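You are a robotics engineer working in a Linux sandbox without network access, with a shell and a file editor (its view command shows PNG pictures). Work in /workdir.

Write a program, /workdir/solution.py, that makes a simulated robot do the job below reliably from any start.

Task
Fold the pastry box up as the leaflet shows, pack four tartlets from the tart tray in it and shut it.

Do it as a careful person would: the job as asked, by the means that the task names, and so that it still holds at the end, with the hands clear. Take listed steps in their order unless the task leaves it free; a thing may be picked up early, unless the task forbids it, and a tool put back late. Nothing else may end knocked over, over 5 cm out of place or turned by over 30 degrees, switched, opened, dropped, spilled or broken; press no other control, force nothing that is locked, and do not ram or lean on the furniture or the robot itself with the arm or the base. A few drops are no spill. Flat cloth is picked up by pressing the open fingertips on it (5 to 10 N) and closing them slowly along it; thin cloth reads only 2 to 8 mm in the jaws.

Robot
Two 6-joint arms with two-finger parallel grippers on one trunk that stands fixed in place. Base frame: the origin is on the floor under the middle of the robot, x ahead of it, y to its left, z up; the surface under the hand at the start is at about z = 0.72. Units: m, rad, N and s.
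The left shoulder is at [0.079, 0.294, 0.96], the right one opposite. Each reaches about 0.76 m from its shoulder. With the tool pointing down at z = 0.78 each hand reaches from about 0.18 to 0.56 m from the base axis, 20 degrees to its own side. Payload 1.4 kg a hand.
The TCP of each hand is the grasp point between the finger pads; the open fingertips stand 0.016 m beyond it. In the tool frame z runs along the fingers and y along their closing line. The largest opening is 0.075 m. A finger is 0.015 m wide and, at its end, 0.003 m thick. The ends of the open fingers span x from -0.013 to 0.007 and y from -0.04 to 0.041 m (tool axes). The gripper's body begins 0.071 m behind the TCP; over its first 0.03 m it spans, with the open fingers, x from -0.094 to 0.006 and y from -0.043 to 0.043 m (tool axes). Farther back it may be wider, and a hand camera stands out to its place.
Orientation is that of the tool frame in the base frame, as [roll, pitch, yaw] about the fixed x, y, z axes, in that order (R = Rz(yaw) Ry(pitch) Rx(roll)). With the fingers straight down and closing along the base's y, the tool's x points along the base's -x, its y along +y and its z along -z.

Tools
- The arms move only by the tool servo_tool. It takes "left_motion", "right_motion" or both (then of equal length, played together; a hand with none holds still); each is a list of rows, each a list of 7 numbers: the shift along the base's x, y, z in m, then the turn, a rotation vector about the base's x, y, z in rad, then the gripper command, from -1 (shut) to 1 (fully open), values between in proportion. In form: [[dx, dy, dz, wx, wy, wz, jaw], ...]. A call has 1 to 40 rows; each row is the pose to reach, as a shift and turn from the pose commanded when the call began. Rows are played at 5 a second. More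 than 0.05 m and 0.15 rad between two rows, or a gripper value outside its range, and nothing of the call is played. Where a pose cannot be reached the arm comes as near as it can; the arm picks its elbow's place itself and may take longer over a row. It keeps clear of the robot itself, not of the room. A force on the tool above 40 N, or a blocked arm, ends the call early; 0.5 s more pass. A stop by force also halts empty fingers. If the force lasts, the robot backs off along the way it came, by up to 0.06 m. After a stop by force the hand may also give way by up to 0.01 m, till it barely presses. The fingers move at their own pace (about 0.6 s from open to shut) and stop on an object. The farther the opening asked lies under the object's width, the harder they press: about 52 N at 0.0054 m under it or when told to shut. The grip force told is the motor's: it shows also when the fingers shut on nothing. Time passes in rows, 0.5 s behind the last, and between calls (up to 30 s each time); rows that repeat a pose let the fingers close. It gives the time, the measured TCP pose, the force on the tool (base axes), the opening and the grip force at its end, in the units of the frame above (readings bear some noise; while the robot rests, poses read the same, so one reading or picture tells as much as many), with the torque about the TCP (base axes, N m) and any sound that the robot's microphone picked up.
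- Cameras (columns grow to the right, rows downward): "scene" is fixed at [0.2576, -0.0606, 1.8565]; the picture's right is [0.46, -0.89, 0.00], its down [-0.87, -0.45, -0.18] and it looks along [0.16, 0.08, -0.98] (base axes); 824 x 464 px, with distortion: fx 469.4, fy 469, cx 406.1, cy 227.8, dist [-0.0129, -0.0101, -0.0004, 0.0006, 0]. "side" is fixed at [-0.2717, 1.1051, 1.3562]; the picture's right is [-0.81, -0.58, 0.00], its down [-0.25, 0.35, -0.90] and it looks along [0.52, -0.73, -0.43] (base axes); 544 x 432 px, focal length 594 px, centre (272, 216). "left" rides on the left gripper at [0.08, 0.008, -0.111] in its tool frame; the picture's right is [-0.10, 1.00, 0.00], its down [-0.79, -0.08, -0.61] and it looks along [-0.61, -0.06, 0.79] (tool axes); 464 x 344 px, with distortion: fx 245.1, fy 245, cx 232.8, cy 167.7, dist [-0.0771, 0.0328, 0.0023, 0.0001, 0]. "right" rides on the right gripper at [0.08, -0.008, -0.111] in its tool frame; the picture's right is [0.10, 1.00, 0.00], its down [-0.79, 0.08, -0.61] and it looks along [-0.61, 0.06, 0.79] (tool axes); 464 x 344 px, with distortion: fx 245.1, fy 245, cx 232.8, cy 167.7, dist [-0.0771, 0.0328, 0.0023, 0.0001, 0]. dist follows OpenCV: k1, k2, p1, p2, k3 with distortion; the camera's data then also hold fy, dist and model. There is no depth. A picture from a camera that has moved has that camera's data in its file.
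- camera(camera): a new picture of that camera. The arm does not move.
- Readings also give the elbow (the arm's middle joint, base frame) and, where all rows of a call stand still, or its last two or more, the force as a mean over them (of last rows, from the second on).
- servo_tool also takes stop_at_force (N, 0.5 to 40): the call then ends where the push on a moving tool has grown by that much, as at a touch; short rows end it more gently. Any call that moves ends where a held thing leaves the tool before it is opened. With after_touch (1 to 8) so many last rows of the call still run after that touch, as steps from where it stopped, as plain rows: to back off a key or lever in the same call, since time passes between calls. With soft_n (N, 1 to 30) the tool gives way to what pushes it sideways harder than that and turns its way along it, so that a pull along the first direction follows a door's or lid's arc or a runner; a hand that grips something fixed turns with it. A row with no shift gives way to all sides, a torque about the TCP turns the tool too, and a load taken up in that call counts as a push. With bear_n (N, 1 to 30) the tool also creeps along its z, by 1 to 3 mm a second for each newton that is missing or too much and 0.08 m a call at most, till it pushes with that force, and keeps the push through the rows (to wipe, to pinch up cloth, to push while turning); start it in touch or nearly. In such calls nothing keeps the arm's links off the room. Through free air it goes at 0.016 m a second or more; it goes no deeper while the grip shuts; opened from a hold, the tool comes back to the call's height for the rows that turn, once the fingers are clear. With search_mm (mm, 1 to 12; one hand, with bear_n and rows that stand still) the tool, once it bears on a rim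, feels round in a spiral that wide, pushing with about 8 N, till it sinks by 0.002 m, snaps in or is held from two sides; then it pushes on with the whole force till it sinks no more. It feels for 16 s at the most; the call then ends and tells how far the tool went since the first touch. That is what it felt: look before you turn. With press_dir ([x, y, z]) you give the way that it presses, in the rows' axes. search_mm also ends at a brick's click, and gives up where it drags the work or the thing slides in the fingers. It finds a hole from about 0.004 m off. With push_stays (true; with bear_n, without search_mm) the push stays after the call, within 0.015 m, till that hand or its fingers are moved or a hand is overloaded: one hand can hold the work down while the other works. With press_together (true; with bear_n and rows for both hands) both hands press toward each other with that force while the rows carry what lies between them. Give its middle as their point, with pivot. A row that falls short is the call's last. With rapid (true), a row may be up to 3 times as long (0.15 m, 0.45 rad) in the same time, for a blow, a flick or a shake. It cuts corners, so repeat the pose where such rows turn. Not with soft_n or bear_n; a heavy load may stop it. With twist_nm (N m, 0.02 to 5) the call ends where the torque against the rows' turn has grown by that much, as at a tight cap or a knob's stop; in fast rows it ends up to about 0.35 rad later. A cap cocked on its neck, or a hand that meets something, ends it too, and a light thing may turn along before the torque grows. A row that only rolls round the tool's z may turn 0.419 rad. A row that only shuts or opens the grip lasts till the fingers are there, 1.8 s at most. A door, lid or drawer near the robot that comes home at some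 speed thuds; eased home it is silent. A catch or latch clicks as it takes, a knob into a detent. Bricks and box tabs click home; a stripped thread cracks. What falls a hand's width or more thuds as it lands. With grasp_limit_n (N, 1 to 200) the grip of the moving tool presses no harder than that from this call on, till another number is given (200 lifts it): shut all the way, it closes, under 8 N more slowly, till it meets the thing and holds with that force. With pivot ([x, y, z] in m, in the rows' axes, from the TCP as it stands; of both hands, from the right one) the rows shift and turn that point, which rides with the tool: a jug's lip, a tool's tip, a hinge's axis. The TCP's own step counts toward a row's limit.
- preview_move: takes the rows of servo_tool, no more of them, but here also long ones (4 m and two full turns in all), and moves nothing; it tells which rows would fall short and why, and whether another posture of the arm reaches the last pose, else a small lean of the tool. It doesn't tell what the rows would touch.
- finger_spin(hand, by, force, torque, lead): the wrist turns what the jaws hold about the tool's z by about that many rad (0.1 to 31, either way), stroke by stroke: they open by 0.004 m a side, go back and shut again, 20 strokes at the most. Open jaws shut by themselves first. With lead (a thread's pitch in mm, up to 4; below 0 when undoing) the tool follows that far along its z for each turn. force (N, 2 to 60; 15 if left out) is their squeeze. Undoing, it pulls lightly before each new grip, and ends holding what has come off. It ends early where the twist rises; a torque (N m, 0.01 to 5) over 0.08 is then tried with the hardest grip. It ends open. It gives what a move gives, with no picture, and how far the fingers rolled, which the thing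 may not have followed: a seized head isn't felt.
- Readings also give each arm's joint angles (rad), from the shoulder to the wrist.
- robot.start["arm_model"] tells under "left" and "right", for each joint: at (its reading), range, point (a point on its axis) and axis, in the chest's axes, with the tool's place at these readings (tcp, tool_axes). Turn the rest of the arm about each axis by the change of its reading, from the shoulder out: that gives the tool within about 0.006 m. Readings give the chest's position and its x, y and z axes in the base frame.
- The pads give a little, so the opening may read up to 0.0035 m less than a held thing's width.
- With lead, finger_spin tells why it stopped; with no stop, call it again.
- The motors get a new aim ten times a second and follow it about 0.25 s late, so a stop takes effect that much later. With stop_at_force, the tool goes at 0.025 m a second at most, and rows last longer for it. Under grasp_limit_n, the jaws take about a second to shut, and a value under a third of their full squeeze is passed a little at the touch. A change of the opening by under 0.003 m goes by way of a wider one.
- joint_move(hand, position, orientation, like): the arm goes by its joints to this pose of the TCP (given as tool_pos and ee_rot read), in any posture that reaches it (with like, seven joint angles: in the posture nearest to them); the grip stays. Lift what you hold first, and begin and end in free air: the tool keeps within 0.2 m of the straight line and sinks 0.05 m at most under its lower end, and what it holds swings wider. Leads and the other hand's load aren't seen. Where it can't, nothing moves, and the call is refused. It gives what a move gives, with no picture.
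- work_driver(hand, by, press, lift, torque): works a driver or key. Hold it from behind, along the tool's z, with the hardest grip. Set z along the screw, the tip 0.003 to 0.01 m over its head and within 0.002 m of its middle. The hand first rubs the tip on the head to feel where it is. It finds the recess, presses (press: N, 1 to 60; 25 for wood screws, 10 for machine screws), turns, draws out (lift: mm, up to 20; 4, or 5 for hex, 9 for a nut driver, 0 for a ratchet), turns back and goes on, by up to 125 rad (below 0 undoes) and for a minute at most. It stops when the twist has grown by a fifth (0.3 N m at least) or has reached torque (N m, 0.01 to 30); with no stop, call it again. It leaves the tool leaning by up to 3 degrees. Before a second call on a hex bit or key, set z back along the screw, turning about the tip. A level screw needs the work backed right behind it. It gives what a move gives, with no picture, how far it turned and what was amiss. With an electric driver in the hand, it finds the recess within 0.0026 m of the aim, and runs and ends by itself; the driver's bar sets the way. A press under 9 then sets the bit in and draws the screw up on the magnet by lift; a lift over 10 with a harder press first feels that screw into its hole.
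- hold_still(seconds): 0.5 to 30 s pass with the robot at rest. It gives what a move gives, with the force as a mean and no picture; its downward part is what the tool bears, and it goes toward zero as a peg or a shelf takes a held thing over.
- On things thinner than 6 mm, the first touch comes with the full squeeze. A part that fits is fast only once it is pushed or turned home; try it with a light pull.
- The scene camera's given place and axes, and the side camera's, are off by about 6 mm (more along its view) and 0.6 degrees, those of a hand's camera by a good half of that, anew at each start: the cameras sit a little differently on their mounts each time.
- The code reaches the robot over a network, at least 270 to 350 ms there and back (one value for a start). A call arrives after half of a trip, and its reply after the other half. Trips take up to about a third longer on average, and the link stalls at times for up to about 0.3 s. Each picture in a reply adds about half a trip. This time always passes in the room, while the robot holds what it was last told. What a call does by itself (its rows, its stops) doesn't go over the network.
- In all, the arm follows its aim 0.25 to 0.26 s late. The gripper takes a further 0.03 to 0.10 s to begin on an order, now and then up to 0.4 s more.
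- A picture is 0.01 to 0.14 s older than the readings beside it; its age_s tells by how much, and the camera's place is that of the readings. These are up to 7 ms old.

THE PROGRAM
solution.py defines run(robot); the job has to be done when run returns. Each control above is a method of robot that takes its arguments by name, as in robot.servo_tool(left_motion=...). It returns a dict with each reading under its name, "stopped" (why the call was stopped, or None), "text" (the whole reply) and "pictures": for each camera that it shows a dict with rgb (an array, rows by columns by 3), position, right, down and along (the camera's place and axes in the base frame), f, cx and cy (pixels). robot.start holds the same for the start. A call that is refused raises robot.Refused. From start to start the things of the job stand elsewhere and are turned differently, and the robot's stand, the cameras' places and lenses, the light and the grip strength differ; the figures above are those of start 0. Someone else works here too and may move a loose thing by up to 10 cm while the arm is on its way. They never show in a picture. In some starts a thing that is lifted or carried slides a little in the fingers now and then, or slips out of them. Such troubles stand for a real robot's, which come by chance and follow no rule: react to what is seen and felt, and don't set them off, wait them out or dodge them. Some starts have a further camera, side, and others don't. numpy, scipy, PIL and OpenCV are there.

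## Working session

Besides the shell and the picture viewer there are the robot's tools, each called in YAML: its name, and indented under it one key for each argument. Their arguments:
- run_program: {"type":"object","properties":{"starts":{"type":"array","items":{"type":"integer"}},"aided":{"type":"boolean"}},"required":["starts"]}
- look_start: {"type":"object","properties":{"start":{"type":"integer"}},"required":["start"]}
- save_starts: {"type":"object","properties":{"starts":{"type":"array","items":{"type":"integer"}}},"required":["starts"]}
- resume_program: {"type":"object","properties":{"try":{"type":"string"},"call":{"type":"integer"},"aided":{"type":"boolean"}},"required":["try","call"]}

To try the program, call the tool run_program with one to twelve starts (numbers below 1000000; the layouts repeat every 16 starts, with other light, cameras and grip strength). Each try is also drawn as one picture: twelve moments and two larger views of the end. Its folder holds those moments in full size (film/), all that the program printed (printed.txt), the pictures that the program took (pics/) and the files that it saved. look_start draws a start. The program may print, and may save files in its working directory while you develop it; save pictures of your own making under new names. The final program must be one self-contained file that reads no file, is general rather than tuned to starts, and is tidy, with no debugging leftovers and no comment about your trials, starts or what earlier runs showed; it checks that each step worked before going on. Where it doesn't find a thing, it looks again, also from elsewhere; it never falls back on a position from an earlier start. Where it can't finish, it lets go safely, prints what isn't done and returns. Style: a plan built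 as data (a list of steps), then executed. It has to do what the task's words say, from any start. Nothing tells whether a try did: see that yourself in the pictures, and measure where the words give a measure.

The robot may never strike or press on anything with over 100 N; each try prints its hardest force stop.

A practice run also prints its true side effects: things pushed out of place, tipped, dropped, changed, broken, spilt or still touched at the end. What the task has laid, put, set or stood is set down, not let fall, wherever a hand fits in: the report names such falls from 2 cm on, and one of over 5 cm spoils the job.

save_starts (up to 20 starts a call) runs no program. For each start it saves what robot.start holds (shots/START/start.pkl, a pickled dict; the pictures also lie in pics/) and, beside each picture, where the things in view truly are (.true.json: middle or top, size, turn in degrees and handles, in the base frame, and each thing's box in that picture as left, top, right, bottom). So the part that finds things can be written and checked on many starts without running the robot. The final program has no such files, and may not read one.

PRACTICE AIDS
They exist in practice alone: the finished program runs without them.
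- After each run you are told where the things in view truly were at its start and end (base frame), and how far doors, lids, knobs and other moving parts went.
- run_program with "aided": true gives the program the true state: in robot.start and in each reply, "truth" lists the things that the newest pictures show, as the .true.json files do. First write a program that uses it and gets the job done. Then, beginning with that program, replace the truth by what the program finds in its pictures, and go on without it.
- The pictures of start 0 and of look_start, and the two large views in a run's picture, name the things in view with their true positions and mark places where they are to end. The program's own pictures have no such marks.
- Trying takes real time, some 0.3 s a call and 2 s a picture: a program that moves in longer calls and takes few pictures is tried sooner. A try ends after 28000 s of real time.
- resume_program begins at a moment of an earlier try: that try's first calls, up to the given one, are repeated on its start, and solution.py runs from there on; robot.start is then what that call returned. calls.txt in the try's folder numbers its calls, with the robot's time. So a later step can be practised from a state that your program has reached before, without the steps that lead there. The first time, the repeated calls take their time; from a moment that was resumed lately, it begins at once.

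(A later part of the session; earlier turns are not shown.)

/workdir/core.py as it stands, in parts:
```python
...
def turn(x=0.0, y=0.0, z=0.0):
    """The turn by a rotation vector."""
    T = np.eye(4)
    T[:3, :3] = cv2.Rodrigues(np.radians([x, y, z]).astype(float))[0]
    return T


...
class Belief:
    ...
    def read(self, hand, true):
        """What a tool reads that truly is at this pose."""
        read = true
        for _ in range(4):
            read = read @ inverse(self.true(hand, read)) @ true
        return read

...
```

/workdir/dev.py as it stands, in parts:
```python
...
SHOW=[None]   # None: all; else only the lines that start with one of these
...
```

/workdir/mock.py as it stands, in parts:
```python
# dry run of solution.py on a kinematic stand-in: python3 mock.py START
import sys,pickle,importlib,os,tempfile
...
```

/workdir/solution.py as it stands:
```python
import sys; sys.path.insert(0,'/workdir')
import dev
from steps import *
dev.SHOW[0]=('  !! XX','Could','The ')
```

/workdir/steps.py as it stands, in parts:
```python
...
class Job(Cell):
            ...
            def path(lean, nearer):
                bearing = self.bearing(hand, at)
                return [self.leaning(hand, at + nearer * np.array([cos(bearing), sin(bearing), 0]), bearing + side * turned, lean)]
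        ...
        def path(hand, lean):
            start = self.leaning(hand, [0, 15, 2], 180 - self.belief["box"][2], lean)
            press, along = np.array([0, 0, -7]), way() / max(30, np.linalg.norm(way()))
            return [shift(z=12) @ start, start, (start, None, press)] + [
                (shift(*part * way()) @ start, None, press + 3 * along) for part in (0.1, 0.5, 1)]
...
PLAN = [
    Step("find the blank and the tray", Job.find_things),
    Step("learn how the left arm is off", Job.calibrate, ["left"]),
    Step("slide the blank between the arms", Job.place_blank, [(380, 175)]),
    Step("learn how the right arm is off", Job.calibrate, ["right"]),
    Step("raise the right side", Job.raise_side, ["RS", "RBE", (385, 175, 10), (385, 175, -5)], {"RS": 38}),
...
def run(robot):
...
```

```bash
cd /workdir && sed -n 780,1120p steps.py; cat dev.py
```

```text
        self.move(60, **{hand: [legs[2]] * 2 + legs[3:4]})
        dbg(self, "clamped", hand)  # DEV
        self.check_hold(hand)
        self.move(80, **{hand: legs[4:]})
        dbg(self, "turned", hand)  # DEV
        self.settle(hand, within=2)
        self.wait(10 if peak >= peaks[2] else 3)
        dbg(self, "held", hand)  # DEV
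        self.check_hold(hand)
        *back, rest = [held(*turned, *how) for turned in np.linspace((peak, last), (kept(peak), 0), 4)[1:]]
        self.move(100, **{hand: [*back, rest]})
        dbg(self, "back", hand)  # DEV
        self.move(100, **{hand: [(rest, 24), rest, rest @ shift(z=-45)]})
        self.inspect(hand, {"BW": self.belief["BW"] + 0.6 * last, name: kept(peak)})

    def height(self):
        return on_panels(self.frames(), RIM_PANEL, RIM_POINT)[:, 2].max()

    def raise_lid(self, place):
        self.hold_front(self.off_tray(place))
        self.turn_flap("BW", "TUCK", [(x, 296, 90 + pitch, flip) for pitch in (0, 15, -15, 30) for x in (0, -30, 30)
                                      for flip in (1, -1)], (100, 92, 86), (0, 15))

    def fold_wing(self, wing, place):
        self.hold_front(self.off_tray(place))
        s = np.sign(PANELS[wing][1][0])
        grips = [(s * 98, 259, 90 - s * out, flip * s) for out, flip in ((30, -1), (15, -1), (45, -1), (45, 1), (60, 1), (0, -1), (-10, -1))]
        for _ in range(3):
            if self.belief[wing] < 84:
                self.turn_flap(wing, wing, grips, (150, 146, 142, 135, 124, 112, 100), (0, 15), ((0, 0), (10, 20), (20, 25)))

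    def fold_tuck(self, place):
        self.hold_front(self.off_tray(place))
        self.turn_flap("TUCK", "TUCK", [(x, 299, 90 + pitch, flip) for pitch in (0, 20, -20, 40, -40) for x in (0, -30, 30)
                                        for flip in (1, -1)], (104, 100, 96), (0, 15), ((0, 0), (0, -10), (0, -20)))

    def bring_to_tray(self, place):
        self.hold_front(self.off_tray(place, 16, (-0.4, 1, 0)))
        self.let_go()

    def tartlets(self, camera):
        """The tartlets that a camera sees, in the box frame."""
        view = self.view(camera)
        keepview(self, view)  # DEV
        return [apply(inverse(self.belief.box()), [*at, TABLE])[:2] for at in find_tartlets(view, self.belief.eye(view))]

    def count_tartlets(self, hand="right"):
        """Find the tartlets that are in the box and those that are not; a hand looks for any that the scene hides."""
        self.park(hand)
        known = self.tartlets("scene")
        for spot in [*[self.belief["box"][:2]] * (self.target is not None), *self.loose, *LOOKOUTS[hand]]:
            at = self.in_box(standing(*spot, 0))[:2, 3]
            if len(known) < 4 and all(np.linalg.norm(at - old) > 30 for old in known):
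                self.hover(hand, at, 140)
                known += [at for at in self.tartlets(hand) if all(np.linalg.norm(at - old) > 45 for old in known)]
        self.packed = [at for at in known if abs(at).max() < 85]
        self.loose = [apply(self.belief.box(), [*at, 0])[:2] for at in known if abs(at).max() >= 85]
        print("tartlets", [f0(a) for a in self.packed], [f0(a) for a in self.loose])  # DEV

    def pack(self, count):
        misses = 0
        for _ in range(2 * count):
            self.survey("right", (0, 0))
            self.count_tartlets()
            if len(self.packed) >= count or not self.loose:
                break
            misses = 0 if self.pack_one(20 - 7 * (misses % 2)) else misses + 1
            if self.mock: return  # DEV
        if len(self.packed) < count:
            raise Failed(f"{len(self.packed)} tartlets are in the box")

    def pack_one(self, depth, hand="right"):
        """Take the farthest loose tartlet and set it down in a free corner of the box. Returns whether it was carried."""
        def held(at, height, tilt, turned):
            return tool([*at, height], self.bearing(hand, at) + turned, 0, tilt, PADS)

        def room(pose, opening, others):
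            points = apply(pose, np.r_[finger_points(1, opening), finger_points(-1, opening)])
            return min(card_gap(self.frames(), points, CREASES).min(), self.clearance(hand, pose, self.frames()), *(
                np.maximum(np.linalg.norm(points[:, :2] - at, axis=1) - 27, points[:, 2] - 22).min() for at in others))

        def best(at, tilt, opening, others):
            def merit(turned):
                poses = [held(at, height, tilt, turned) for height in (20, 66)]
                return min(self.slack(hand, poses), room(poses[0], opening, others), 6) - abs(turned) / 100
            return max((merit(turned), turned) for turned in range(-90, 91, 15) if abs(turned * tilt) <= 1200)

        def free(slot):
            return min([58, *(np.linalg.norm(slot - at) for at in packed)]) + np.linalg.norm(slot - home) / 100

        def carries():
            if self.mock: return True  # DEV
            return 40 < self.opening(hand) < 62
        home, packed = self.in_box(shift(*shoulder(hand)))[:2, 3], self.packed
        *others, at = sorted((self.in_box(standing(*at, 0))[:2, 3] for at in self.loose), key=lambda at: np.linalg.norm(at - home))
        slot = max(SLOTS, key=free)
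        if free(slot) < 56:
            slot = max((np.array(at, float) for at in itertools.product(range(-45, 46, 9), range(-41, 50, 9))), key=free)
        picks = {tilt: best(at, tilt, 74, others) for tilt in range(0, 51, 5)}
        puts = {tilt: best(slot, tilt, 64, packed) for tilt in range(0, 46, 5)}
        tilt, lean = max(((a, b) for a in picks for b in puts if abs(a - b) <= 10),
                         key=lambda ab: min(picks[ab[0]][0], puts[ab[1]][0]) - ab[0] / 50 - abs(ab[0] - ab[1]) / 3)
        pick, put = picks[tilt][1], puts[lean][1]
        print("choose", f0(at), f0(slot), tilt, lean, pick, put, f"{picks[tilt][0]:.0f} {puts[lean][0]:.0f}")  # DEV
        self.travel(hand, held(at, 66, tilt, pick), 75, over=70)
        for _ in range(3):
            near = min(self.tartlets(hand), key=lambda found: np.linalg.norm(found - at), default=None)
            if self.mock: near = at  # DEV
            if near is None or np.linalg.norm(near - at) > 45:
                return False
            dbg(self, f"tart {f0(near)} was {f0(at)} true {true_tart(self, near)}", hand, pt=PADS)  # DEV
            at, moved = near, np.linalg.norm(near - at)
            if moved < 12:
                break
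            self.move(**{hand: [held(at, 66, tilt, pick)] * 2})
        self.move(100, **{hand: [held(at, 42, tilt, pick)]})
        self.settle(hand)
        self.move(50, **{hand: [held(at, depth, tilt, pick)] * 2})
        dbg(self, "around", hand)  # DEV
        self.move(50, **{hand: [(held(at, depth, tilt, pick), 0)] * 8}, grasp_limit_n=6)
        dbg(self, f"gripped {true_tart(self, at)}", hand)  # DEV
        if carries():
            self.move(100, **{hand: [held(at, 64, tilt, pick), held(slot, 64, lean, put)]})
            self.settle(hand)
            dbg(self, f"over {true_tart(self, slot)}", hand)  # DEV
        if not carries():
            self.move(60, **{hand: [(self.pose(hand), 70), shift(z=50) @ self.pose(hand)]})
            return False
        down = held(slot, 19, lean, put)
        self.move(50, **{hand: [down, Leg(down, None, (0, 0, -1)), Leg(down, None, (0, 0, -1))]})
        self.settle(hand)
        dbg(self, f"down {true_tart(self, slot)}", hand)  # DEV
        self.move(50, **{hand: [(down, 64)] * 4 + [held(slot, 75, lean, put)]})
        dbg(self, f"left {true_tart(self, slot)}", hand)  # DEV
        return True

    def lid_at(self, angle, **angles):
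        """The panels with the lid pushed on to an angle from the table: the back wall yields first."""
        wall = np.interp(angle, [min(self.angle("BW+LID"), 105), 110], [self.belief["BW"], 90])
        return self.frames(BW=wall, LID=angle - wall, **angles)

    def prop(self, hand, y, jaw, stances, push=0.0):
        """Set the fingertips on the table before a wall, as a stop for the box."""
        def path(heading, lean, aside):
            pose, out = turn(y=-aside) @ turn(x=lean) @ tool([0, 0, 0], heading), np.sign(y)
            points = apply(pose, np.r_[finger_points(1, jaw), finger_points(-1, jaw)])
            low = points[points[:, 2] < 38 + points[:, 2].min()]
            pose = shift(0, y - out * (out * low[:, 1]).min(), -low[:, 2].min()) @ pose
            return [(shift(0, 12 * out, 60) @ pose, jaw), shift(0, 9 * out, 6) @ pose, Leg(shift(z=4) @ pose, jaw, (0, push / 2, 0)),
                    Leg(pose, jaw, (0, push / 2, -14)), Leg(pose, jaw, (0, push, -14))]

        def gap(_, *how):
            return min(self.clearance(hand, path(*how)[3].pose, self.lid_at(angle)) for angle in (130, 145, 160)) - 5
        _, *how = self.choose(path, [(hand, *stance) for stance in stances], gap=gap)
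        self.travel(hand, *path(*how)[0])
        self.inspect(hand)
        self.move(80, **{hand: path(*how)[1:3]})
        self.settle(hand)
        self.move(50, **{hand: path(*how)[3:]})
        self.holder = hand
        dbg(self, "propped", hand)  # DEV

    def lower_lid(self, hand="left"):
        """Push the lid over from behind with shut fingers, and keep it nearly shut."""
        def leg(angle, gap, heading, pitch):
            frames = self.lid_at(angle)
            lid, along = frames[NAMES.index("LID")], np.interp(angle, [115, 150], [145, 72])
            pose = shift(*apply(lid, (0, 123.5 + along, 0))) @ turn(x=-40) @ tool([0, 0, 0], heading, 0, pitch)
            return Leg(touch(frames, "LID", pose, SHUT_FINGERS, gap), 0, min(1, (angle - start) / 40) * 130 / along * lid[:3, 2])

        def path(*how):
            behind = leg(start, 12, *how)
            return [behind.pose @ shift(z=-45), behind, *(leg(angle, 0, *how) for angle in np.linspace(start, 160, 12))]
        start = min(self.angle("BW+LID"), 150)
        _, *how = self.choose(path, [(hand, heading, pitch) for pitch in (0, 10, -10, 20, -20, 30, -30) for heading in (180, 0)], 4)
        self.travel(hand, path(*how)[0], 0)
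        self.inspect(hand)
        self.move(70, **{hand: path(*how)[1:]})
        self.settle(hand, within=2)
        dbg(self, "pushed", *HANDS)  # DEV
        self.belief.expect("BW", 90, 2)
        self.belief.expect("LID", 70, 5)

    def fork(self, lift, ahead, below, clear, push, heading, pitch):
        """The leg for two open fingers: one lies on the lid, which stands open by lift, and the other hangs over its front.

        The front fingertip is ahead of the flap's crease and below the lid's face; the hand is rolled by clear to
        lift the other finger off, and it pushes along the lid and into it.
        """
        lid, tip = self.frames(BW=90, LID=90 - lift)[NAMES.index("LID")], finger(-1 if heading == 180 else 1, 75, -1.5)
        lean = np.degrees(np.arcsin(below / 75)) + clear - lift
        return Leg(shift(*apply(lid, (0, 286 + ahead, below))) @ turn(x=lean) @ tool([0, 0, 0], heading, 0, pitch, tip), 75,
                   lid[:3, :3] @ (0, -push[0], push[1]), tip)

    def before_flap(self, gap, force, *how):
        bend = self.belief["TUCK"]
        return self.fork(17, 29 * cos(bend) - 2 + 1.1 * gap, 29 * sin(bend) + 7.5, 0, (force, 1), *how)

    def take_lid(self, hand="right"):
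        """Take the lid over with open fingers: one lies on it, the other stands before its flap. Returns the hand's stance."""
        def path(*how):
            on = self.before_flap(5, 0, *how)
            return [shift(0, -4, 35) @ on.pose, on]
        self.holder = None
        _, *how = self.choose(lambda *how: path(*how) + [self.fork(*row, *how) for row in TUCKING], [
            (hand, heading, pitch) for heading in (180, 0) for pitch in (0, 10, -10, 20, -20, 30, -30)], 4)
        self.holder = other(hand)
        pose = self.goal[hand].pose
        self.move(80, **{hand: [pose, shift(0, -25, 50) @ pose]})
        self.travel(hand, path(*how)[0], 75)
        self.inspect(hand, {"LID": 70})
        self.move(50, **{hand: path(*how)})
        self.settle(hand)
        dbg(self, "forked", *HANDS)  # DEV
        pose, self.holder = self.goal[other(hand)].pose, hand
        self.move(80, **{other(hand): [pose @ shift(z=-50)]})
        return how

    def tuck_in(self, how, hand="right"):
        """Bend the lid's flap in, steer it behind the front wall and press the lid down."""
        self.inspect(hand, {"LID": 73})
        self.move(40, **{hand: [self.before_flap(-1, 2, *how)]})
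        dbg(self, f"touch {f0(apply(self.pose(hand), self.goal[hand].point)[1:])} for {f0(apply(self.goal[hand].pose, self.goal[hand].point)[1:])}", hand)  # DEV
        for k, row in enumerate(TUCKING):
            leg = self.fork(*row, *how)
            self.move(50, **{hand: [leg]})
            dbg(self, f"raw {f0(apply(self.pose(hand), leg.point)[1:])}")  # DEV
            if k not in (0, 3, 5):
                self.settle(hand, within=1.5, limit=10 if k < 7 else 5)
            if k in (2, 4, 7):
                self.trim[hand] *= 0
            if k in (1, 4): self.view(hand)  # DEV
            dbg(self, f"aim {f0(apply(leg.pose, leg.point)[1:])} has {f0(apply(self.pose(hand), leg.point)[1:])} left {f0(self.lag('left')[:3])}", hand)  # DEV
        self.holder, prop = None, self.goal[other(hand)].pose
        self.move(60, **{hand: [leg.pose, shift(0, -15, 80) @ leg.pose], other(hand): [prop, shift(0, 30, 70) @ prop]})

    def shut(self):
        self.prop("right", -90, 0, [(heading, lean, aside) for aside in (0, 15) for lean in (45, 38, 52) for heading in (180, 150, 210)])
        self.lower_lid()
        how = self.take_lid()
        self.prop("left", 82, 70, [(90, -26, 0)], -3)
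        self.tuck_in(how)
        self.belief.expect("LID", 66, 10)
        self.park("left")
        self.wait(8)
        self.hover("right", (0, -60), 150)
        self.inspect("right", {"BW": 87, "LID": 93, "TUCK": 85}, {"BW": 80, "LID": 66, "TUCK": 64})

    def angle(self, creases):
        """The sum of the angles of creases, given as "A+B"."""
        return sum(self.belief[name] for name in creases.split("+"))

    def put_back(self):
        """Take the box back to where it is meant to be, if it has been moved."""
        if self.target is None or self.holder or self.angle("BW+LID") > 100:
            return
        off = self.belief["box"] - self.target
        if np.hypot(*off[:2]) > 35:
            if self.packed:
                self.hold_front(self.target)
                self.let_go()
            else:
                self.slide(self.target)

    def do(self, step):
        """Try a step till its creases have their angles; after a failed try the box is searched for anew."""
        def reached():
            return all(self.angle(creases) >= least for creases, least in step.goal.items())
        for attempt in range(step.tries):
            self.relocated = attempt > 0
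            try:
                if self.relocated:
                    for name in {name for creases in step.goal for name in creases.split("+")}:
                        self.belief.loosen(name, 15)
                    self.locate()
                    self.survey("left", (0, 0))
                    if step.goal and reached():
                        return
                self.put_back()
                step.action(self, *step.arguments)
                if reached():
                    return
                reason = "the fold did not stay"
            except (Failed, self.robot.Refused) as failure:
                reason = str(failure)
            print("  !!", self.robot.n, step.name, "failed:", reason[:100])  # DEV
        raise Failed(reason)

    def clear_hands(self):
        self.let_go()
        for hand in HANDS:
            try:
                self.park(hand)
            except (Failed, self.robot.Refused) as failure:
                print(f"The {hand} hand is not back at its place: {failure}")


# ------------------------------------------------------------------ the plan
# A goal gives the least angles that creases must have after the step. A place is the box's x, y and turn.

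Step = namedtuple("Step", "name action arguments goal tries", defaults=((), {}, 4))
PLAN = [
    Step("find the blank and the tray", Job.find_things),
    Step("learn how the left arm is off", Job.calibrate, ["left"]),
    Step("slide the blank between the arms", Job.place_blank, [(380, 175)]),
    Step("learn how the right arm is off", Job.calibrate, ["right"]),
    Step("raise the right side", Job.raise_side, ["RS", "RBE", (385, 175, 10), (385, 175, -5)], {"RS": 38}),
    Step("raise the left side", Job.raise_side, ["LS", "LBE", (385, 175, -5), (385, 165, 0)], {"LS": 38}),
    Step("set the right side upright", Job.bend, ["RS", (147, 143, 139), (76, 84), 14, 10], {"RS": 70}),
    Step("set the left side upright", Job.bend, ["LS", (147, 143, 139), (76, 84), 14, 10, (385, 165, 0)], {"LS": 70}),
    Step("fold the left back ear in", Job.fold_ear, ["left", "LBE", 80], {"LBE": 60}),
    Step("fold the right back ear in", Job.fold_ear, ["left", "RBE", 80], {"RBE": 60}),
    Step("fold the left front ear in", Job.fold_ear, ["right", "LFE", 70], {"LFE": 52}),
    Step("fold the right front ear in", Job.fold_ear, ["right", "RFE", 70], {"RFE": 52}),
    Step("raise the front wall", Job.tip_over, ["FW", (385, 165, -14)], {"FW": 12}),
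    Step("roll the inner wall over the ears and lock it", Job.roll_front, [(385, 165, -14)]),
    Step("raise the back wall", Job.tip_over, ["BW", (370, 170, 4)], {"BW": 15}),
    Step("raise the lid", Job.raise_lid, [(385, 175, 20)], {"BW": 30}),
    Step("fold the right wing in", Job.fold_wing, ["RW", (385, 175, 20)], {"RW": 76}),
    Step("fold the left wing in", Job.fold_wing, ["LW", (395, 175, 5)], {"LW": 76}),
    Step("fold the lid's flap in", Job.fold_tuck, [(395, 175, 5)], {"TUCK": 45}),
    Step("bring the box to the tray", Job.bring_to_tray, [(385, 80, 0)]),
    Step("pack four tartlets", Job.pack, [4]),
    Step("shut the lid", Job.shut, [], {"BW+LID": 170}),
]


def run(robot):
    job = Job(robot)
    job = begin(robot, Job)  # DEV
    for k, step in enumerate(PLAN):
        if not job.step <= k <= job.last: continue  # DEV
        try:
            job.do(step)
        except Failed as failure:
            print(f"Could not {step.name}: {failure}. Not done: " + "; ".join(step.name for step in PLAN[k:]) + ".")
            break
        finished(job, k, step)  # DEV
    job.clear_hands()
import pickle,os,glob,re
from core import *
np.set_printoptions(precision=1,suppress=True,linewidth=220)
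SH={'left side':'LS','right side':'RS','left front ear':'LFE','right front ear':'RFE','left back ear':'LBE','right back ear':'RBE','front wall':'FW','wall top':'WT','inner wall':'IW','back wall':'BW','lid':'LID','left lid wing':'LW','right lid wing':'RW','lid flap':'TUCK'}
f1=lambda v:' '.join('%.1f'%x for x in v)
f0=lambda v:' '.join('%.0f'%x for x in v)
LOG=[]; TRAY0=[]
import builtins
_print=builtins.print
ONLY=[]
SHOW=[None]   # None: all; else only the lines that start with one of these
def _log(*a,**k):
    t=' '.join(map(str,a))
    if k.get('file'): return _print(*a,**k)
    if os.getcwd()!='/workdir':
        with open('all.txt','a') as f: f.write(t+'\n')
    if SHOW[0] is None or t.startswith(SHOW[0]): _print(t)
builtins.print=_log
def truth(c):
    ang={}; box=None
    for t in c.reply.get('truth') or []:
        if t['name']=='pastry box': box=t
        elif 'now' in t and 'pastry' in t['name']: k=t['name'][11:]; ang[SH.get(k,k)]=t['now']
    return box,ang
def say(c,tag,*hands,pt=None):
    box,ang=truth(c); s=tag
    for h in hands:
        p=finger(0,0) if pt is None else pt
        LOG.append((h,c.aim[h],c.reading(h),c.reply[h+'_contact_force'],c.reply[h+'_ft_torque'],tag)); pickle.dump(LOG,open('log.pkl','wb'))
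        s+=f" | {h[0]} {f1(apply(c.pose(h),p))} F {f0(c.force(h))} w{c.opening(h):.1f}"
        if c.reply[h+'_grip_force']>1.5: s+=f" g{c.reply[h+'_grip_force']:.0f}"
    if box: s+=f" | box {f0(apply(inverse(c.belief.box()),1000*np.array(box['centre'])))} y{(box['yaw']-c.belief['box'][2]+180)%360-180:.0f} t{box['tilt']:.0f}"
    s+=' '+' '.join(f'{k}{ang[k]:.0f}' for k in CREASES if abs(ang.get(k,0))>0.9 and (not ONLY or k in ONLY))
    for t in c.reply.get('truth') or []:
        if t['name']=='tart tray':
            p=1000*np.array(t['centre'][:2])
            if TRAY0 and np.linalg.norm(p-TRAY0[0])>2: print('  !! tray moved',f0(p-TRAY0[0]))
            if not TRAY0 or np.linalg.norm(p-TRAY0[0])>2: TRAY0[:]=[p]
    snd=[l for l in c.reply['text'].split('\n') if not l.startswith(('left_','right_','time_s','chest','left joints','right joints','Pictures','pictures'))]
    snd=' '.join(l for l in snd if not l.startswith(('stops so far','taken','stopped'))).replace('approached as far as the arm can','').replace('; the commanded pose is now the measured one','')
    print(s,snd[:110])
    if 'out of reach' in c.reply['text'] and not getattr(c,'lax',0): raise SystemExit
def from_truth(c,box=True,spread=(8,8,3)):
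    b,ang=truth(c)
    if box and b: c.belief.expect('box',[b['centre'][0]*1e3,b['centre'][1]*1e3,b['yaw']],spread)
    for k,v in ang.items(): c.belief.expect(k,v,0.3 if abs(v)<1 else 1)
def draw(c,view,name,sc=2):
    im=view.rgb[:,:,::-1]; im=(255*np.clip(im/np.percentile(im,99.5),0,1)**0.75).astype(np.uint8); im=cv2.resize(im,None,fx=sc,fy=sc,interpolation=cv2.INTER_CUBIC)
    F=inverse(c.belief.eye(view))@c.belief.panels()
    for p in view.pixels(on_panels(F,RIM_PANEL,RIM_POINT+[0,0,1.5])):
        if abs(p).max()<2000: cv2.circle(im,tuple(((p+.5)*sc-.5).round().astype(int)),1,(255,0,0),-1)
    cv2.imwrite(name+'.jpg',im,[1,85])
def look(c,h,wide=False,quiet=False):
    v=c.view(h); a=apply(c.pose(h),finger(0,0)) if h in HANDS else np.zeros(3)
    s=c.belief.see_box(v,wide)
    if not quiet: print('  look',h,'%.2f'%s,c.belief.debug['found'],'innov',f1(apply(c.pose(h),finger(0,0))-a) if h in HANDS else '','box',c.belief['box'])
    return v
def save(c,key): pickle.dump((c.belief.x,c.belief.cov,c.mounts,c.trim,c.aim,c.jaw,c.goal),open(f'{key}.pkl','wb'))
def load(c,key,aim=True):
    f=sorted(glob.glob(f'/workdir/runs/*/{key}.pkl'))[-1]; d=pickle.load(open(f,'rb')); c.belief.x,c.belief.cov,c.mounts=d[:3]
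    if aim: c.trim,c.aim,c.jaw,c.goal=d[3:]
def natural(c,h,p):
    d=apply(inverse(c.belief.box()),shoulder(h))-p
    return np.degrees(np.arctan2(d[1],d[0]))
def reachable(c,h,p,heading,need=4):
    "least outward lean"
    a=natural(c,h,np.array(p,float))
    for lean in range(0,50,5):
        T=shift(*p)@turn(-lean*sin(a),lean*cos(a),0)@tool([0,0,0],heading)
        if margin(h,c.belief.box()@T)>need: break
    return T
def park(c,h):
    return inverse(c.belief.box())@tool([300,400 if h=='left' else -330,900],180)
def calibrate(c):
    from_truth(c)
    c.move(right=[(park(c,'right'),75)])
    for h,views in (('left',[([0,0,150],180),([0,60,110],110),([0,-60,90],215),([-30,-40,50],150)]),('right',[([0,0,150],215),([0,-60,90],265),([0,-70,90],160),([20,-70,50],215)])):
        got=False
        for i,(p,head) in enumerate(views):
            T=reachable(c,h,p,head)
            c.move(**{h:[(T,75),T,T]},speed=200); v=c.view(h)
            if not got: got=c.belief.see_fingers(v,c.opening(h))
            a=apply(c.pose(h),finger(0,0)); s=c.belief.see_box(v,wide=i<2)
            print('cal',h[0],'%.2f'%s,c.belief.debug['found'],'innov',f1(apply(c.pose(h),finger(0,0))-a),got,'lag',c.lag(h))
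        c.move(**{h:[park(c,h)]},speed=200)

def leaning(c,h,p,heading,lean,point=finger(0,0)):
    a=natural(c,h,np.array(p,float))
    return shift(*p)@turn(-lean*sin(a),lean*cos(a),0)@tool([0,0,0],heading,point=point)

_y=np.load('/workdir/col.npy')
def balls(h,T,j):
    F=list(links(h,joints(h,T)[0])); F[-1]=T; x=_y; P=[];R=[]
    def add(k,a,b,r,n,r2=None):
        u=np.linspace(0,1,n)[:,None]; P.append(apply(F[k],(1-u)*np.array(a)+u*np.array(b))); R.append(r+u[:,0]*((r if r2 is None else r2)-r))
    for s in(-1,1): add(4,[0,s*(j/2+3),8],[-40,s*(j/2+25),-55],8,4,8)
    add(4,[x[8],-50,-85],[x[8],50,-85],8,4)
    add(4,[x[12],-x[13],x[14]],[x[12],x[13],x[14]],x[15],4)
    add(4,[-44,0,x[16]],[-44,0,x[17]],x[18],3)
    add(4,[x[19],0,x[20]],[x[21],0,x[22]],x[23],3,x[24])
    add(2,[x[25],0,x[26]],[x[27],0,x[28]],x[29],3,x[30])
    add(1,[30,0,50],[225,0,62],45,6,30)
    return np.concatenate(P),np.concatenate(R)
def arm_gap2(A,B,ja=0,jb=0):
    P,R=balls('left',A,ja);Q,S=balls('right',B,jb); return (np.linalg.norm(P[:,None]-Q,axis=2)-R[:,None]-S).min()
def body_gap(h,T,j=0):
    P,R=balls(h,T,j); q=np.abs(P-[-200,0,788])-[364,450,88]
    return (np.linalg.norm(np.maximum(q,0),axis=1)+np.minimum(q.max(1),0)-R).min()

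# ---- harness
class Counted:
    def __init__(s,robot,n): s.r=robot; s.n=n; s.start=robot.start; s.Refused=robot.Refused
    def __getattr__(s,k):
        f=getattr(s.r,k)
        def g(**kw):
            s.n+=1; r=f(**kw)
            if r.get('stopped'): print('  !!',s.n,r['stopped'][:90])
            for l in r.get('text','').split('\n'):
                if re.search('sound|click|heard|thud|crack',l,re.I): print('  !!',s.n,l[:120])
            return r
        return g
QUIET=[]
def dbg(c,tag,*hands,view=None,pt=None,names=()):
    n=getattr(c.robot,'n',0)
    if view is not None and not getattr(c,'mock',0): draw(c,view,f'fit{n:03d}')
    if view is not None:
        ang=truth(c)[1]
        tag+=''.join(f' {k}={c.belief[k]:.0f}~{c.belief.spread(k):.0f}' for k in CREASES if k in names or abs(ang.get(k,c.belief[k])-c.belief[k])>9)
    c.lax=1; say(c,f'{n} '+tag,*hands,pt=pt)
FIRST=[0]; LAST=[99]; PREP=[None]
def begin(robot,cls):
    "a fresh job, or the saved one of the moment that is resumed"
    t=robot.start['time_s']; job=cls.__new__(cls)
    if t<0.5:
        job.__init__(Counted(robot,0)); job.step=FIRST[0]; job.last=LAST[0]; job.mock=type(robot).__name__=='Mock'
        if job.mock: from_truth(job); job.belief.x[job.belief.at['box'][2]]=(job.belief['box'][2]+90)%360-90
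        if PREP[0]: PREP[0](job)
        return job
    best=None
    for f in glob.glob('/workdir/runs/*/state_*.pkl'):
        if int(f[14:17])<96: continue
        d=pickle.load(open(f,'rb')); r=d['reply']
        e=abs(r['time_s']-t)/1000+sum(np.abs(np.array(r[h+'_tool_pos'])-robot.start[h+'_tool_pos']).sum() for h in HANDS)
        if best is None or e<best[0]-1e-9 or (abs(e-best[0])<1e-9 and f>best[1]): best=(e,f,d)
    e,f,d=best; print('resumed',f[14:],'%.4f'%e); n=d.pop('calls'); job.__dict__.update(d); job.robot=Counted(robot,n); job.mock=False; job.reply={**d['reply'],**robot.start}; job.last=LAST[0]
    if PREP[0]: PREP[0](job)
    return job
def keep(job):
    d={k:v for k,v in job.__dict__.items() if k!='robot'}; d['reply']={k:v for k,v in job.reply.items() if k!='pictures'}; d['calls']=job.robot.n
    pickle.dump(d,open(f'state_{job.robot.n:04d}.pkl','wb'))
def finished(job,k,step):
    job.step=k+1; job.wait(0.5); keep(job)
    say(job,f'== step {k} {step.action.__name__} {[x for x in step.arguments if isinstance(x,(str,int))]} call {job.robot.n} t{job.reply["time_s"]:.0f}')
def aid(c,view,guesses):
    box,ang=truth(c)
    if not c.mock: pickle.dump(dict(camera=view.camera,pic=c.reply['pictures'][view.camera],tool=view.tool,belief=c.belief,guesses=guesses,ang=ang,box=box,jaw=dict(c.jaw)),open(f'view{c.robot.n:03d}.pkl','wb'))

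def keepview(c,view):
    if not c.mock: pickle.dump(dict(camera=view.camera,pic=c.reply['pictures'][view.camera],tool=view.tool,belief=c.belief,truth=c.reply.get('truth'),jaw=dict(c.jaw)),open(f'tview{c.robot.n:03d}.pkl','wb'))
def true_tart(c,at):
    T=[(apply(inverse(c.belief.box()),1000*np.array(t['centre'])),t['tilt']) for t in c.reply.get('truth') or [] if t['name']=='tartlet']
    if not T: return '-'
    p,t=min(T,key=lambda p:np.linalg.norm(p[0][:2]-at)); return f0(p)+f' t{t}'
```

```bash
cd /workdir && cat > build.py <<'EOF'
"""python3 build.py [dev]  -> solution.py (final, self-contained) or the dev stub"""
import sys,re
if len(sys.argv)>1:
    open('solution.py','w').write("import sys; sys.path.insert(0,'/workdir')\nimport dev\nfrom steps import *\ndev.SHOW[0]=('  !! XX','Could','The ')\n"+'\n'.join(sys.argv[2:])+'\n'); sys.exit()
head=open('head.txt').read()
body=open('core.py').read()+'\n'+open('steps.py').read().replace('from core import *\n','')
lines=[l for l in body.split('\n') if not l.rstrip().endswith('# DEV')]
text=re.sub(r'\n{4,}','\n\n\n',head+'\n'.join(lines))
open('solution.py','w').write(text)
compile(text,'solution.py','exec'); print(text.count('\n'),'lines', 'longest',max(map(len,text.split('\n'))))
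EOF
cat > head.txt <<'EOF'
"""Fold a pastry box from its flat blank, pack four tartlets in it and shut it.

The card is modelled as panels joined by creases. A Kalman filter fits that model to the pictures, and so learns the
box's place, the creases' angles and the errors of the soft arms. PLAN, at the end, lists the steps, each with the
angles that it has to reach; run() tries them in turn.
"""
EOF
python3 build.py && grep -n "mock\|dbg\|DEV\|f0(" solution.py; python3 -m pyflakes solution.py 2>&1 | head; cat sg.sh; cat mock.py
```

```text
1732 lines longest 162
python3.13: No module named pyflakes
#!/bin/bash
# sg.sh RUN STARTS FROM_STEP TO_STEP [width]: the log between two steps
for s in ${2//,/ }; do d=runs/$(printf %03d $((10#$1)))_start$s; [ -f $d/all.txt ] || continue; echo "--- $s"; awk -v a="== step $(($3-1)) " -v b="== step $4 " -v z=$3 'BEGIN{f=(z==0)} index($0,a)==1{f=1;next} f{print} index($0,b)==1{f=0}' $d/all.txt | sed -E 's/ +/ /g; s/ t0( |$)/ /; s/(-?[0-9]+)\.[0-9]( |$)/\1 /g; s/ ('"${DROP:-ZZ}"')-?[0-9]+//g; s/ (l|r) ([-0-9]+) ([-0-9]+) ([-0-9]+) F/ \1 \2 \3 \4 F/; s/ +/ /g' | { [ -n "$NOBOX" ] && sed -E 's/\| box [-0-9]+ [-0-9]+ [-0-9]+ y[-0-9]+//' || cat; } | grep -E "${PAT:-.}" | head -${N:-400} | cut -c1-${5:-140}; done
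# dry run of solution.py on a kinematic stand-in: python3 mock.py START
import sys,pickle,importlib,os,tempfile
sys.path.insert(0,'/workdir')
import dev
from core import *
import core
class Mock:
    class Refused(Exception): pass
    def __init__(s,n):
        s.start=pickle.load(open(f'/workdir/shots/{n}/start.pkl','rb'))
        import json,glob
        s.start['truth']=json.load(open(glob.glob(f'/workdir/shots/{n}/pics/*scene*.true.json')[0]))['things']
        s.scene=s.start['pictures']['scene']['rgb']; s.tarts=[1000*np.array(t['centre'][:2]) for t in s.start['truth'] if t['name']=='tartlet']
        c=Cell(s); s.T=dict(c.aim); s.m=c.mounts; s.j={h:75 for h in HANDS}; s.n=0; s.rows=0
    def reply(s):
        r=dict(s.start,stopped=None,text='')
        for h in HANDS:
            r[h+'_tool_pos']=s.T[h][:3,3]/1000; r[h+'_ee_rot']=Rotation.from_matrix(s.T[h][:3,:3]).as_euler('xyz'); r[h+'_gripper_width']=max(1.7,s.j[h])/1000
        return r
    def servo_tool(s,**kw):
        s.n+=1; A=dict(s.T); worst={}
        n=max(len(kw.get(h+'_motion',[])) for h in HANDS); s.rows+=n
        for i in range(n):
            for h in HANDS:
                if h+'_motion' in kw:
                    r=kw[h+'_motion'][i]; T=turn(*np.degrees(r[3:6]))@A[h]; T[:3,3]=A[h][:3,3]+1000*np.array(r[:3]); s.T[h]=T; s.j[h]=(r[6]+1)*37.5
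                    worst['reach '+h]=min(worst.get('reach '+h,99),margin(h,T))
                    worst['body '+h]=min(worst.get('body '+h,99),dev.body_gap(h,T,s.j[h]))
            worst['arms']=min(worst.get('arms',99),dev.arm_gap2(s.T['left'],s.T['right'],s.j['left'],s.j['right'])-8)
        bad={k:round(v) for k,v in worst.items() if v<0}
        if bad:
            import traceback
            ln=[f.lineno for f in traceback.extract_stack() if f.filename.endswith(('solution.py','steps.py'))]
            print('!! line',ln,bad,{h:joints(h,s.T[h])[0].round() for h in HANDS if 'reach '+h in bad},file=sys.stderr)
        return s.reply()
    def hold_still(s,**k): return s.reply()
    def preview_move(s,**k): return dict(text='')
    def camera(s,camera):
        p=dict(s.start['pictures'].get(camera,s.start['pictures']['scene']))
        if camera=='scene': p['rgb']=s.scene
        if camera in HANDS:
            T=s.T[camera]@s.m[camera]; p.update(position=T[:3,3]/1000,right=T[:3,0],down=T[:3,1],along=T[:3,2],rgb=p['rgb']*0+1)
        return dict(pictures={camera:p},stopped=None,text='')
def patch(n):
    import steps
    LAY={0:(358,-16,554,-133),1:(326,-127,542,-51),2:(342,-47,564,-100),3:(451,-241,658,-338),4:(346,-205,570,-160),5:(315,-308,476,-146),6:(422,-109,649,-132),7:(299,-287,521,-337),8:(406,-102,632,-132),9:(468,-257,689,-198),10:(454,-104,607,-273),11:(310,-375,473,-216),12:(394,-118,622,-139),13:(490,-259,717,-235),14:(450,-59,657,-154),15:(387,-247,613,-278)}
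    steps.Job.tartlets=lambda c,cam:[c.in_box(standing(*p,0))[:2,3] for p in np.linspace(LAY[int(n)][:2],LAY[int(n)][2:],4)]
    core.Belief.see_box=lambda *a,**k:0.0
    core.Belief.find_box=lambda s,v:(0,s)
    core.Belief.see_fingers=lambda *a:True
if __name__=='__main__':
    import solution,io,contextlib; dev.SHOW[0]=None
    for n in sys.argv[1:]:
        patch(n)
        os.chdir(tempfile.mkdtemp()); m=Mock(int(n))
        buf=io.StringIO()
        with contextlib.redirect_stdout(buf): solution.run(m)
        print('\n'.join(l.split(' | ')[0] for l in buf.getvalue().split('\n') if 'choose' in l or '==' in l or '!!' in l or 'Could' in l))
        print('start',n,'calls',m.n,'rows',m.rows)
```

```bash
cd /workdir && ./sg.sh 97 16 21 21 | cut -c1-230; nproc
```

```text
--- 16
choose right 180 38 15 slack 8
432 see 0.99 | box -3 3 1 y0 RS90 LS88 RFE90 LFE89 RBE85 FW89 WT80 IW98 TUCK59 
436 propped | r -3 -94 1 F 0 -1 15 w0 g40 | box -3 3 1 y0 RS90 LS88 RFE90 LFE89 LBE87 FW89 WT80 IW98 TUCK59 
choose left 180 10 slack 10
438 see 0.68 | box -3 4 1 y0 RS90 LS88 RFE90 LFE89 FW89 WT80 IW98 LW88 TUCK59 
440 pushed | l 1 19 66 F 1 0 2 w0 g36 | r -2 -93 1 F -1 -2 16 w0 g40 | box -2 3 1 y1 RFE90 LFE89 FW89 WT80 IW98 BW91 LID70 RW88 LW88 TUCK59 
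choose right 180 20 slack 5
443 see 0.99 RBE=80~1 LID=70~1 | box -3 3 1 y1 RBE90 LBE90 FW89 WT80 IW98 BW91 LID70 RW88 LW88 TUCK59 
447 forked | l 0 20 65 F 1 1 2 w0 g36 | r -1 -59 66 F -0 0 0 w74 | box -3 3 1 y1 RFE90 LFE89 FW89 WT80 IW98 BW90 LID76 RW88 LW88 TUCK59 
choose left 90 -26 0 slack 8
450 see 0.66 RBE=80~1 | box -5 3 1 y1 RFE90 LFE89 RBE90 LBE90 FW89 WT80 IW98 BW90 LID76 TUCK59 
455 propped | l -0 97 2 F -2 7 23 w69 | box -6 -0 1 y0 RFE90 LFE89 RBE90 LBE90 FW89 WT80 IW98 BW91 LID75 TUCK60 
456 see 0.90 RBE=80~1 LID=75~1 | box -6 1 1 y0 RFE90 LFE89 RBE90 LBE90 FW89 WT80 IW98 BW91 LID75 TUCK60 
457 touch -91 63 for -90 61 | r -2 -53 67 F -2 -3 2 w74 | box -5 1 1 y0 RFE90 LFE89 RBE90 LBE90 FW89 WT80 IW98 BW90 LID74 TUCK68 
458 raw -83 52 | box -5 1 1 y0 RFE90 LFE89 RBE90 LBE90 FW89 WT80 IW98 BW90 LID76 TUCK87 
458 aim -82 57 has -83 52 left 1 -3 -0 | r -2 -46 60 F 2 -0 -0 w74 | box -5 1 1 y0 RFE90 LFE89 RBE90 LBE90 FW89 WT80 IW98 BW90 LID76 TUCK87 
459 raw -74 51 | box -5 1 1 y0 LFE89 RBE90 LBE90 FW89 WT80 IW98 BW90 LID75 LW88 TUCK102 
462 aim -74 54 has -73 54 left 1 -3 -0 | r -2 -36 62 F 2 1 0 w74 | box -5 1 1 y0 LFE89 RBE90 LBE90 FW89 WT80 IW98 BW90 LID73 LW88 TUCK103 
463 raw -65 77 | box -5 1 1 y0 RBE90 LBE90 FW89 WT80 IW98 BW90 LID66 RW88 LW88 TUCK115 
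 !! reach right hand out of reach, approached as far as the arm can: row 1 (row 1: the arm would meet the other arm; short by 0.005 m and 0.
467 aim -76 69 has -65 74 left 1 -4 -0 | r -2 -27 73 F -1 -8 20 w74 | box -5 1 1 y1 RBE90 LBE90 FW89 WT81 IW98 BW90 LID67 RW88 LW88 TUCK116 
468 raw -66 59 | box -5 1 1 y1 RBE90 LBE90 FW89 WT81 IW98 BW90 LID73 RW88 LW88 TUCK116 
468 aim -71 61 has -66 59 left 1 -4 -0 | r -2 -28 63 F -1 -13 13 w74 | box -5 1 1 y1 RBE90 LBE90 FW89 WT81 IW98 BW90 LID73 RW88 LW88 TUCK116
469 raw -68 36 | box -5 1 1 y1 LFE89 RBE90 LBE90 FW89 WT81 IW98 BW90 LID82 LW88 TUCK116 
473 aim -73 37 has -69 39 left 1 -4 -0 | r -2 -32 47 F -4 -14 10 w74 | box -5 1 1 y1 LFE89 RBE90 LBE90 FW89 WT81 IW98 BW90 LID81 LW88 TUCK11
474 raw -71 32 | box -5 1 1 y1 RFE90 LFE89 RBE90 LBE90 FW89 WT81 IW98 BW90 LID83 TUCK116 
474 aim -83 38 has -71 32 left 1 -4 -0 | r -1 -35 41 F -1 -4 9 w74 | box -5 1 1 y1 RFE90 LFE89 RBE90 LBE90 FW89 WT81 IW98 BW90 LID83 TUCK116
475 raw -69 65 | box -5 1 1 y1 RBE90 LBE90 FW89 WT81 IW98 BW90 LID71 RW88 LW88 TUCK116 
478 aim -85 49 has -67 75 left 1 -4 -0 | r -1 -29 73 F -5 -10 24 w74 | box -5 1 1 y1 RBE90 LBE90 FW89 WT81 IW98 BW90 LID67 RW88 LW88 TUCK116
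479 raw -66 77 | box -4 1 1 y1 RBE90 LBE90 FW89 WT81 IW98 BW90 LID66 RW88 LW88 TUCK116 
482 aim -88 45 has -66 76 left 1 -4 -0 | r -1 -28 74 F -5 -9 24 w74 | box -4 1 1 y1 RBE90 LBE89 FW89 WT81 IW98 BW90 LID66 RW88 LW88 TUCK116 
choose right 20 slack 17
486 short 6 0 38 2 2 -0 q 57 44 73 42 87 -2 want 55 43 66 49 90 -3 | r -5 -60 112 F -2 -2 -1 w74 | box -12 -13 1 y0 LS88 RFE90 LFE89 FW89 WT
488 see 0.95 BW=77~3 LID=62~3 TUCK=56~3 | box -4 1 1 y1 RS90 RFE90 LFE89 FW89 WT81 IW98 LID65 RW88 LW88 TUCK69 
 !! 488 shut the lid failed: the fold did not stay
490 found 0.69 scene 338 168 -90 TUCK=56~3 | box 20 3 1 y90 LID48 LW88 TUCK69 
choose left 30 slack 11
492 see 0.17 BW=76~1 LID=54~3 TUCK=56~3 | box 16 2 1 y86 LS88 RBE86 LBE87 WT81 IW98 BW51 LID71 RW88 LW88 TUCK77 
 !! 492 shut the lid failed: the box is not where it was
494 found 0.52 scene 346 216 176 LID=50~4 | box 2 66 1 y-180 LID35 RW88 LW88 TUCK63 
choose left 0 slack 21
496 see 0.41 RBE=80~1 LBE=82~2 BW=104~3 LID=50~4 | box 1 68 1 y-180 RS90 LS88 RBE89 LBE91 WT81 BW72 LID64 RW87 LW88 TUCK63 
choose right 210 38 0 slack -148
 !! 496 shut the lid failed: the box is out of reach
498 found 0.70 scene 342 163 -4 LID=69~3 | box -1 -15 1 y0 LID48 LW88 TUCK63 
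choose left 0 slack 19
500 see 0.82 BW=91~1 LID=64~1 | box -4 -3 1 y0 RS90 LS88 RBE89 LBE88 WT81 BW81 LID75 RW87 LW88 TUCK63 
choose right 210 45 15 slack 7
503 see 0.70 LID=64~1 | box -1 1 1 y1 RS90 LS88 RFE90 LFE89 FW89 WT81 IW98 LID49 RW87 
506 propped | r -3 -98 3 F 0 -4 18 w0 g41 | box -1 1 1 y1 RS90 LS88 RFE90 LFE89 RBE86 LBE87 FW89 WT81 IW98 
choose left 180 0 slack 36
508 see 0.35 BW=91~1 | box -1 1 1 y1 RFE90 LFE89 FW89 WT81 IW98 BW58 LID57 RW87 LW88 TUCK63 
510 pushed | l 0 20 64 F -1 -1 2 w0 g36 | r -3 -98 3 F -1 -2 18 w0 g40 | box -1 -2 1 y1 RFE90 LFE89 FW89 WT81 IW98 BW82 LID78 RW87 LW86 TUCK
choose right 180 20 slack 7
513 see 0.92 LID=73~1 | box -0 3 1 y0 RBE89 LBE89 FW89 WT81 IW98 BW82 LID78 RW87 LW86 TUCK63 
516 forked | l 1 24 64 F -0 -1 2 w0 g36 | r -1 -57 66 F 1 1 1 w74 | box -0 3 1 y0 RFE90 LFE89 FW89 WT81 IW98 BW84 LID82 RW87 LW86 TUCK63 
choose left 90 -26 0 slack 8
519 see 0.52 | box -4 3 1 y1 RFE90 LFE89 RBE89 LBE89 FW89 WT81 IW98 BW84 LID81 TUCK63 
524 propped | l 0 97 3 F -1 7 22 w69 | box -4 -0 1 y1 RFE90 LFE89 RBE90 LBE90 FW89 WT81 IW98 BW91 LID74 TUCK67 
525 see 0.84 RBE=81~1 LID=77~1 | box -5 1 1 y1 RFE90 LFE89 RBE90 LBE90 FW89 WT81 IW98 BW91 LID74 TUCK67 
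526 touch -84 59 for -88 59 | r -2 -47 65 F -1 -3 1 w74 | box -5 1 1 y1 RFE90 LFE89 RBE90 LBE90 FW89 WT81 IW98 BW90 LID74 TUCK83 
527 raw -80 50 | box -5 1 1 y1 RFE90 LFE89 RBE90 LBE90 FW89 WT81 IW98 BW90 LID76 TUCK94 
527 aim -82 57 has -80 50 left 0 -3 -0 | r -1 -43 59 F 1 -0 1 w74 | box -5 1 1 y1 RFE90 LFE89 RBE90 LBE90 FW89 WT81 IW98 BW90 LID76 TUCK94 
528 raw -72 49 | box -5 1 1 y1 LFE89 RBE90 LBE90 FW89 WT81 IW98 BW90 LID76 LW86 TUCK109 
532 aim -74 54 has -72 55 left 0 -3 -0 | r -1 -35 63 F -0 -2 -1 w74 | box -5 0 1 y1 LFE89 RBE90 LBE90 FW89 WT81 IW98 BW90 LID74 LW86 TUCK108
533 raw -70 73 | box -5 0 1 y1 RBE90 LBE90 FW89 WT81 IW98 BW90 LID70 RW87 LW86 TUCK108 
536 aim -76 69 has -69 77 left 0 -3 -0 | r -0 -31 74 F -2 -6 10 w75 g2 | box -5 0 1 y1 RBE90 LBE90 FW89 WT81 IW98 BW90 LID69 RW87 LW86 TUCK1
537 raw -70 59 | box -5 0 1 y1 LFE89 RBE90 LBE90 FW89 WT81 IW98 BW90 LID76 LW86 TUCK109 
537 aim -71 61 has -70 59 left 0 -3 -0 | r -1 -33 62 F 0 -6 1 w75 g2 | box -5 0 1 y1 LFE89 RBE90 LBE90 FW89 WT81 IW98 BW90 LID76 LW86 TUCK10
538 raw -72 36 | box -5 0 1 y1 RFE90 LFE89 RBE90 LBE90 FW89 WT81 IW98 BW90 LID85 TUCK109 
539 aim -73 37 has -72 36 left 0 -3 -0 | r -1 -35 45 F 0 -4 0 w75 g3 | box -5 0 1 y1 RFE90 LFE89 RBE90 LBE90 FW89 WT81 IW98 BW90 LID85 TUCK1
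540 raw -81 41 | box -5 -1 1 y1 RFE90 LFE89 RBE89 LBE89 FW89 WT81 IW98 BW88 LID84 TUCK98 
540 aim -83 38 has -81 41 left 0 -3 -0 | r -0 -44 50 F 1 2 1 w74 | box -5 -1 1 y1 RFE90 LFE89 RBE89 LBE89 FW89 WT81 IW98 BW88 LID84 TUCK98 
541 raw -86 46 | box -5 -4 1 y1 RFE90 LFE89 RBE89 LBE89 FW89 WT81 IW98 BW86 LID94 TUCK85 
544 aim -85 49 has -86 48 left 0 -3 -0 | r -1 -48 45 F -1 -2 2 w74 | box -5 -4 1 y1 RFE90 LFE89 RBE89 LBE89 FW89 WT81 IW98 BW86 LID94 TUCK85
545 raw -86 48 | box -5 -4 1 y1 RFE90 LFE89 RBE89 LBE89 FW89 WT81 IW98 BW86 LID94 TUCK85 
547 aim -88 45 has -87 45 left 0 -3 -0 | r -1 -49 42 F -2 -4 3 w74 | box -5 -4 1 y1 RFE90 LFE90 RBE89 LBE90 FW89 WT81 IW98 BW87 LID95 TUCK84
choose right 10 slack 7
552 see 0.94 BW=84~2 LID=92~2 TUCK=85~15 | box -6 1 1 y1 LS90 RFE90 LFE90 FW89 WT81 IW98 LID95 RW87 LW87 TUCK84 
== step 21 shut [] call 553 t1297 | box -6 1 1 y1 LS90 RFE90 LFE90 FW89 WT81 IW98 LID95 RW87 LW87 TUCK84 
2
```

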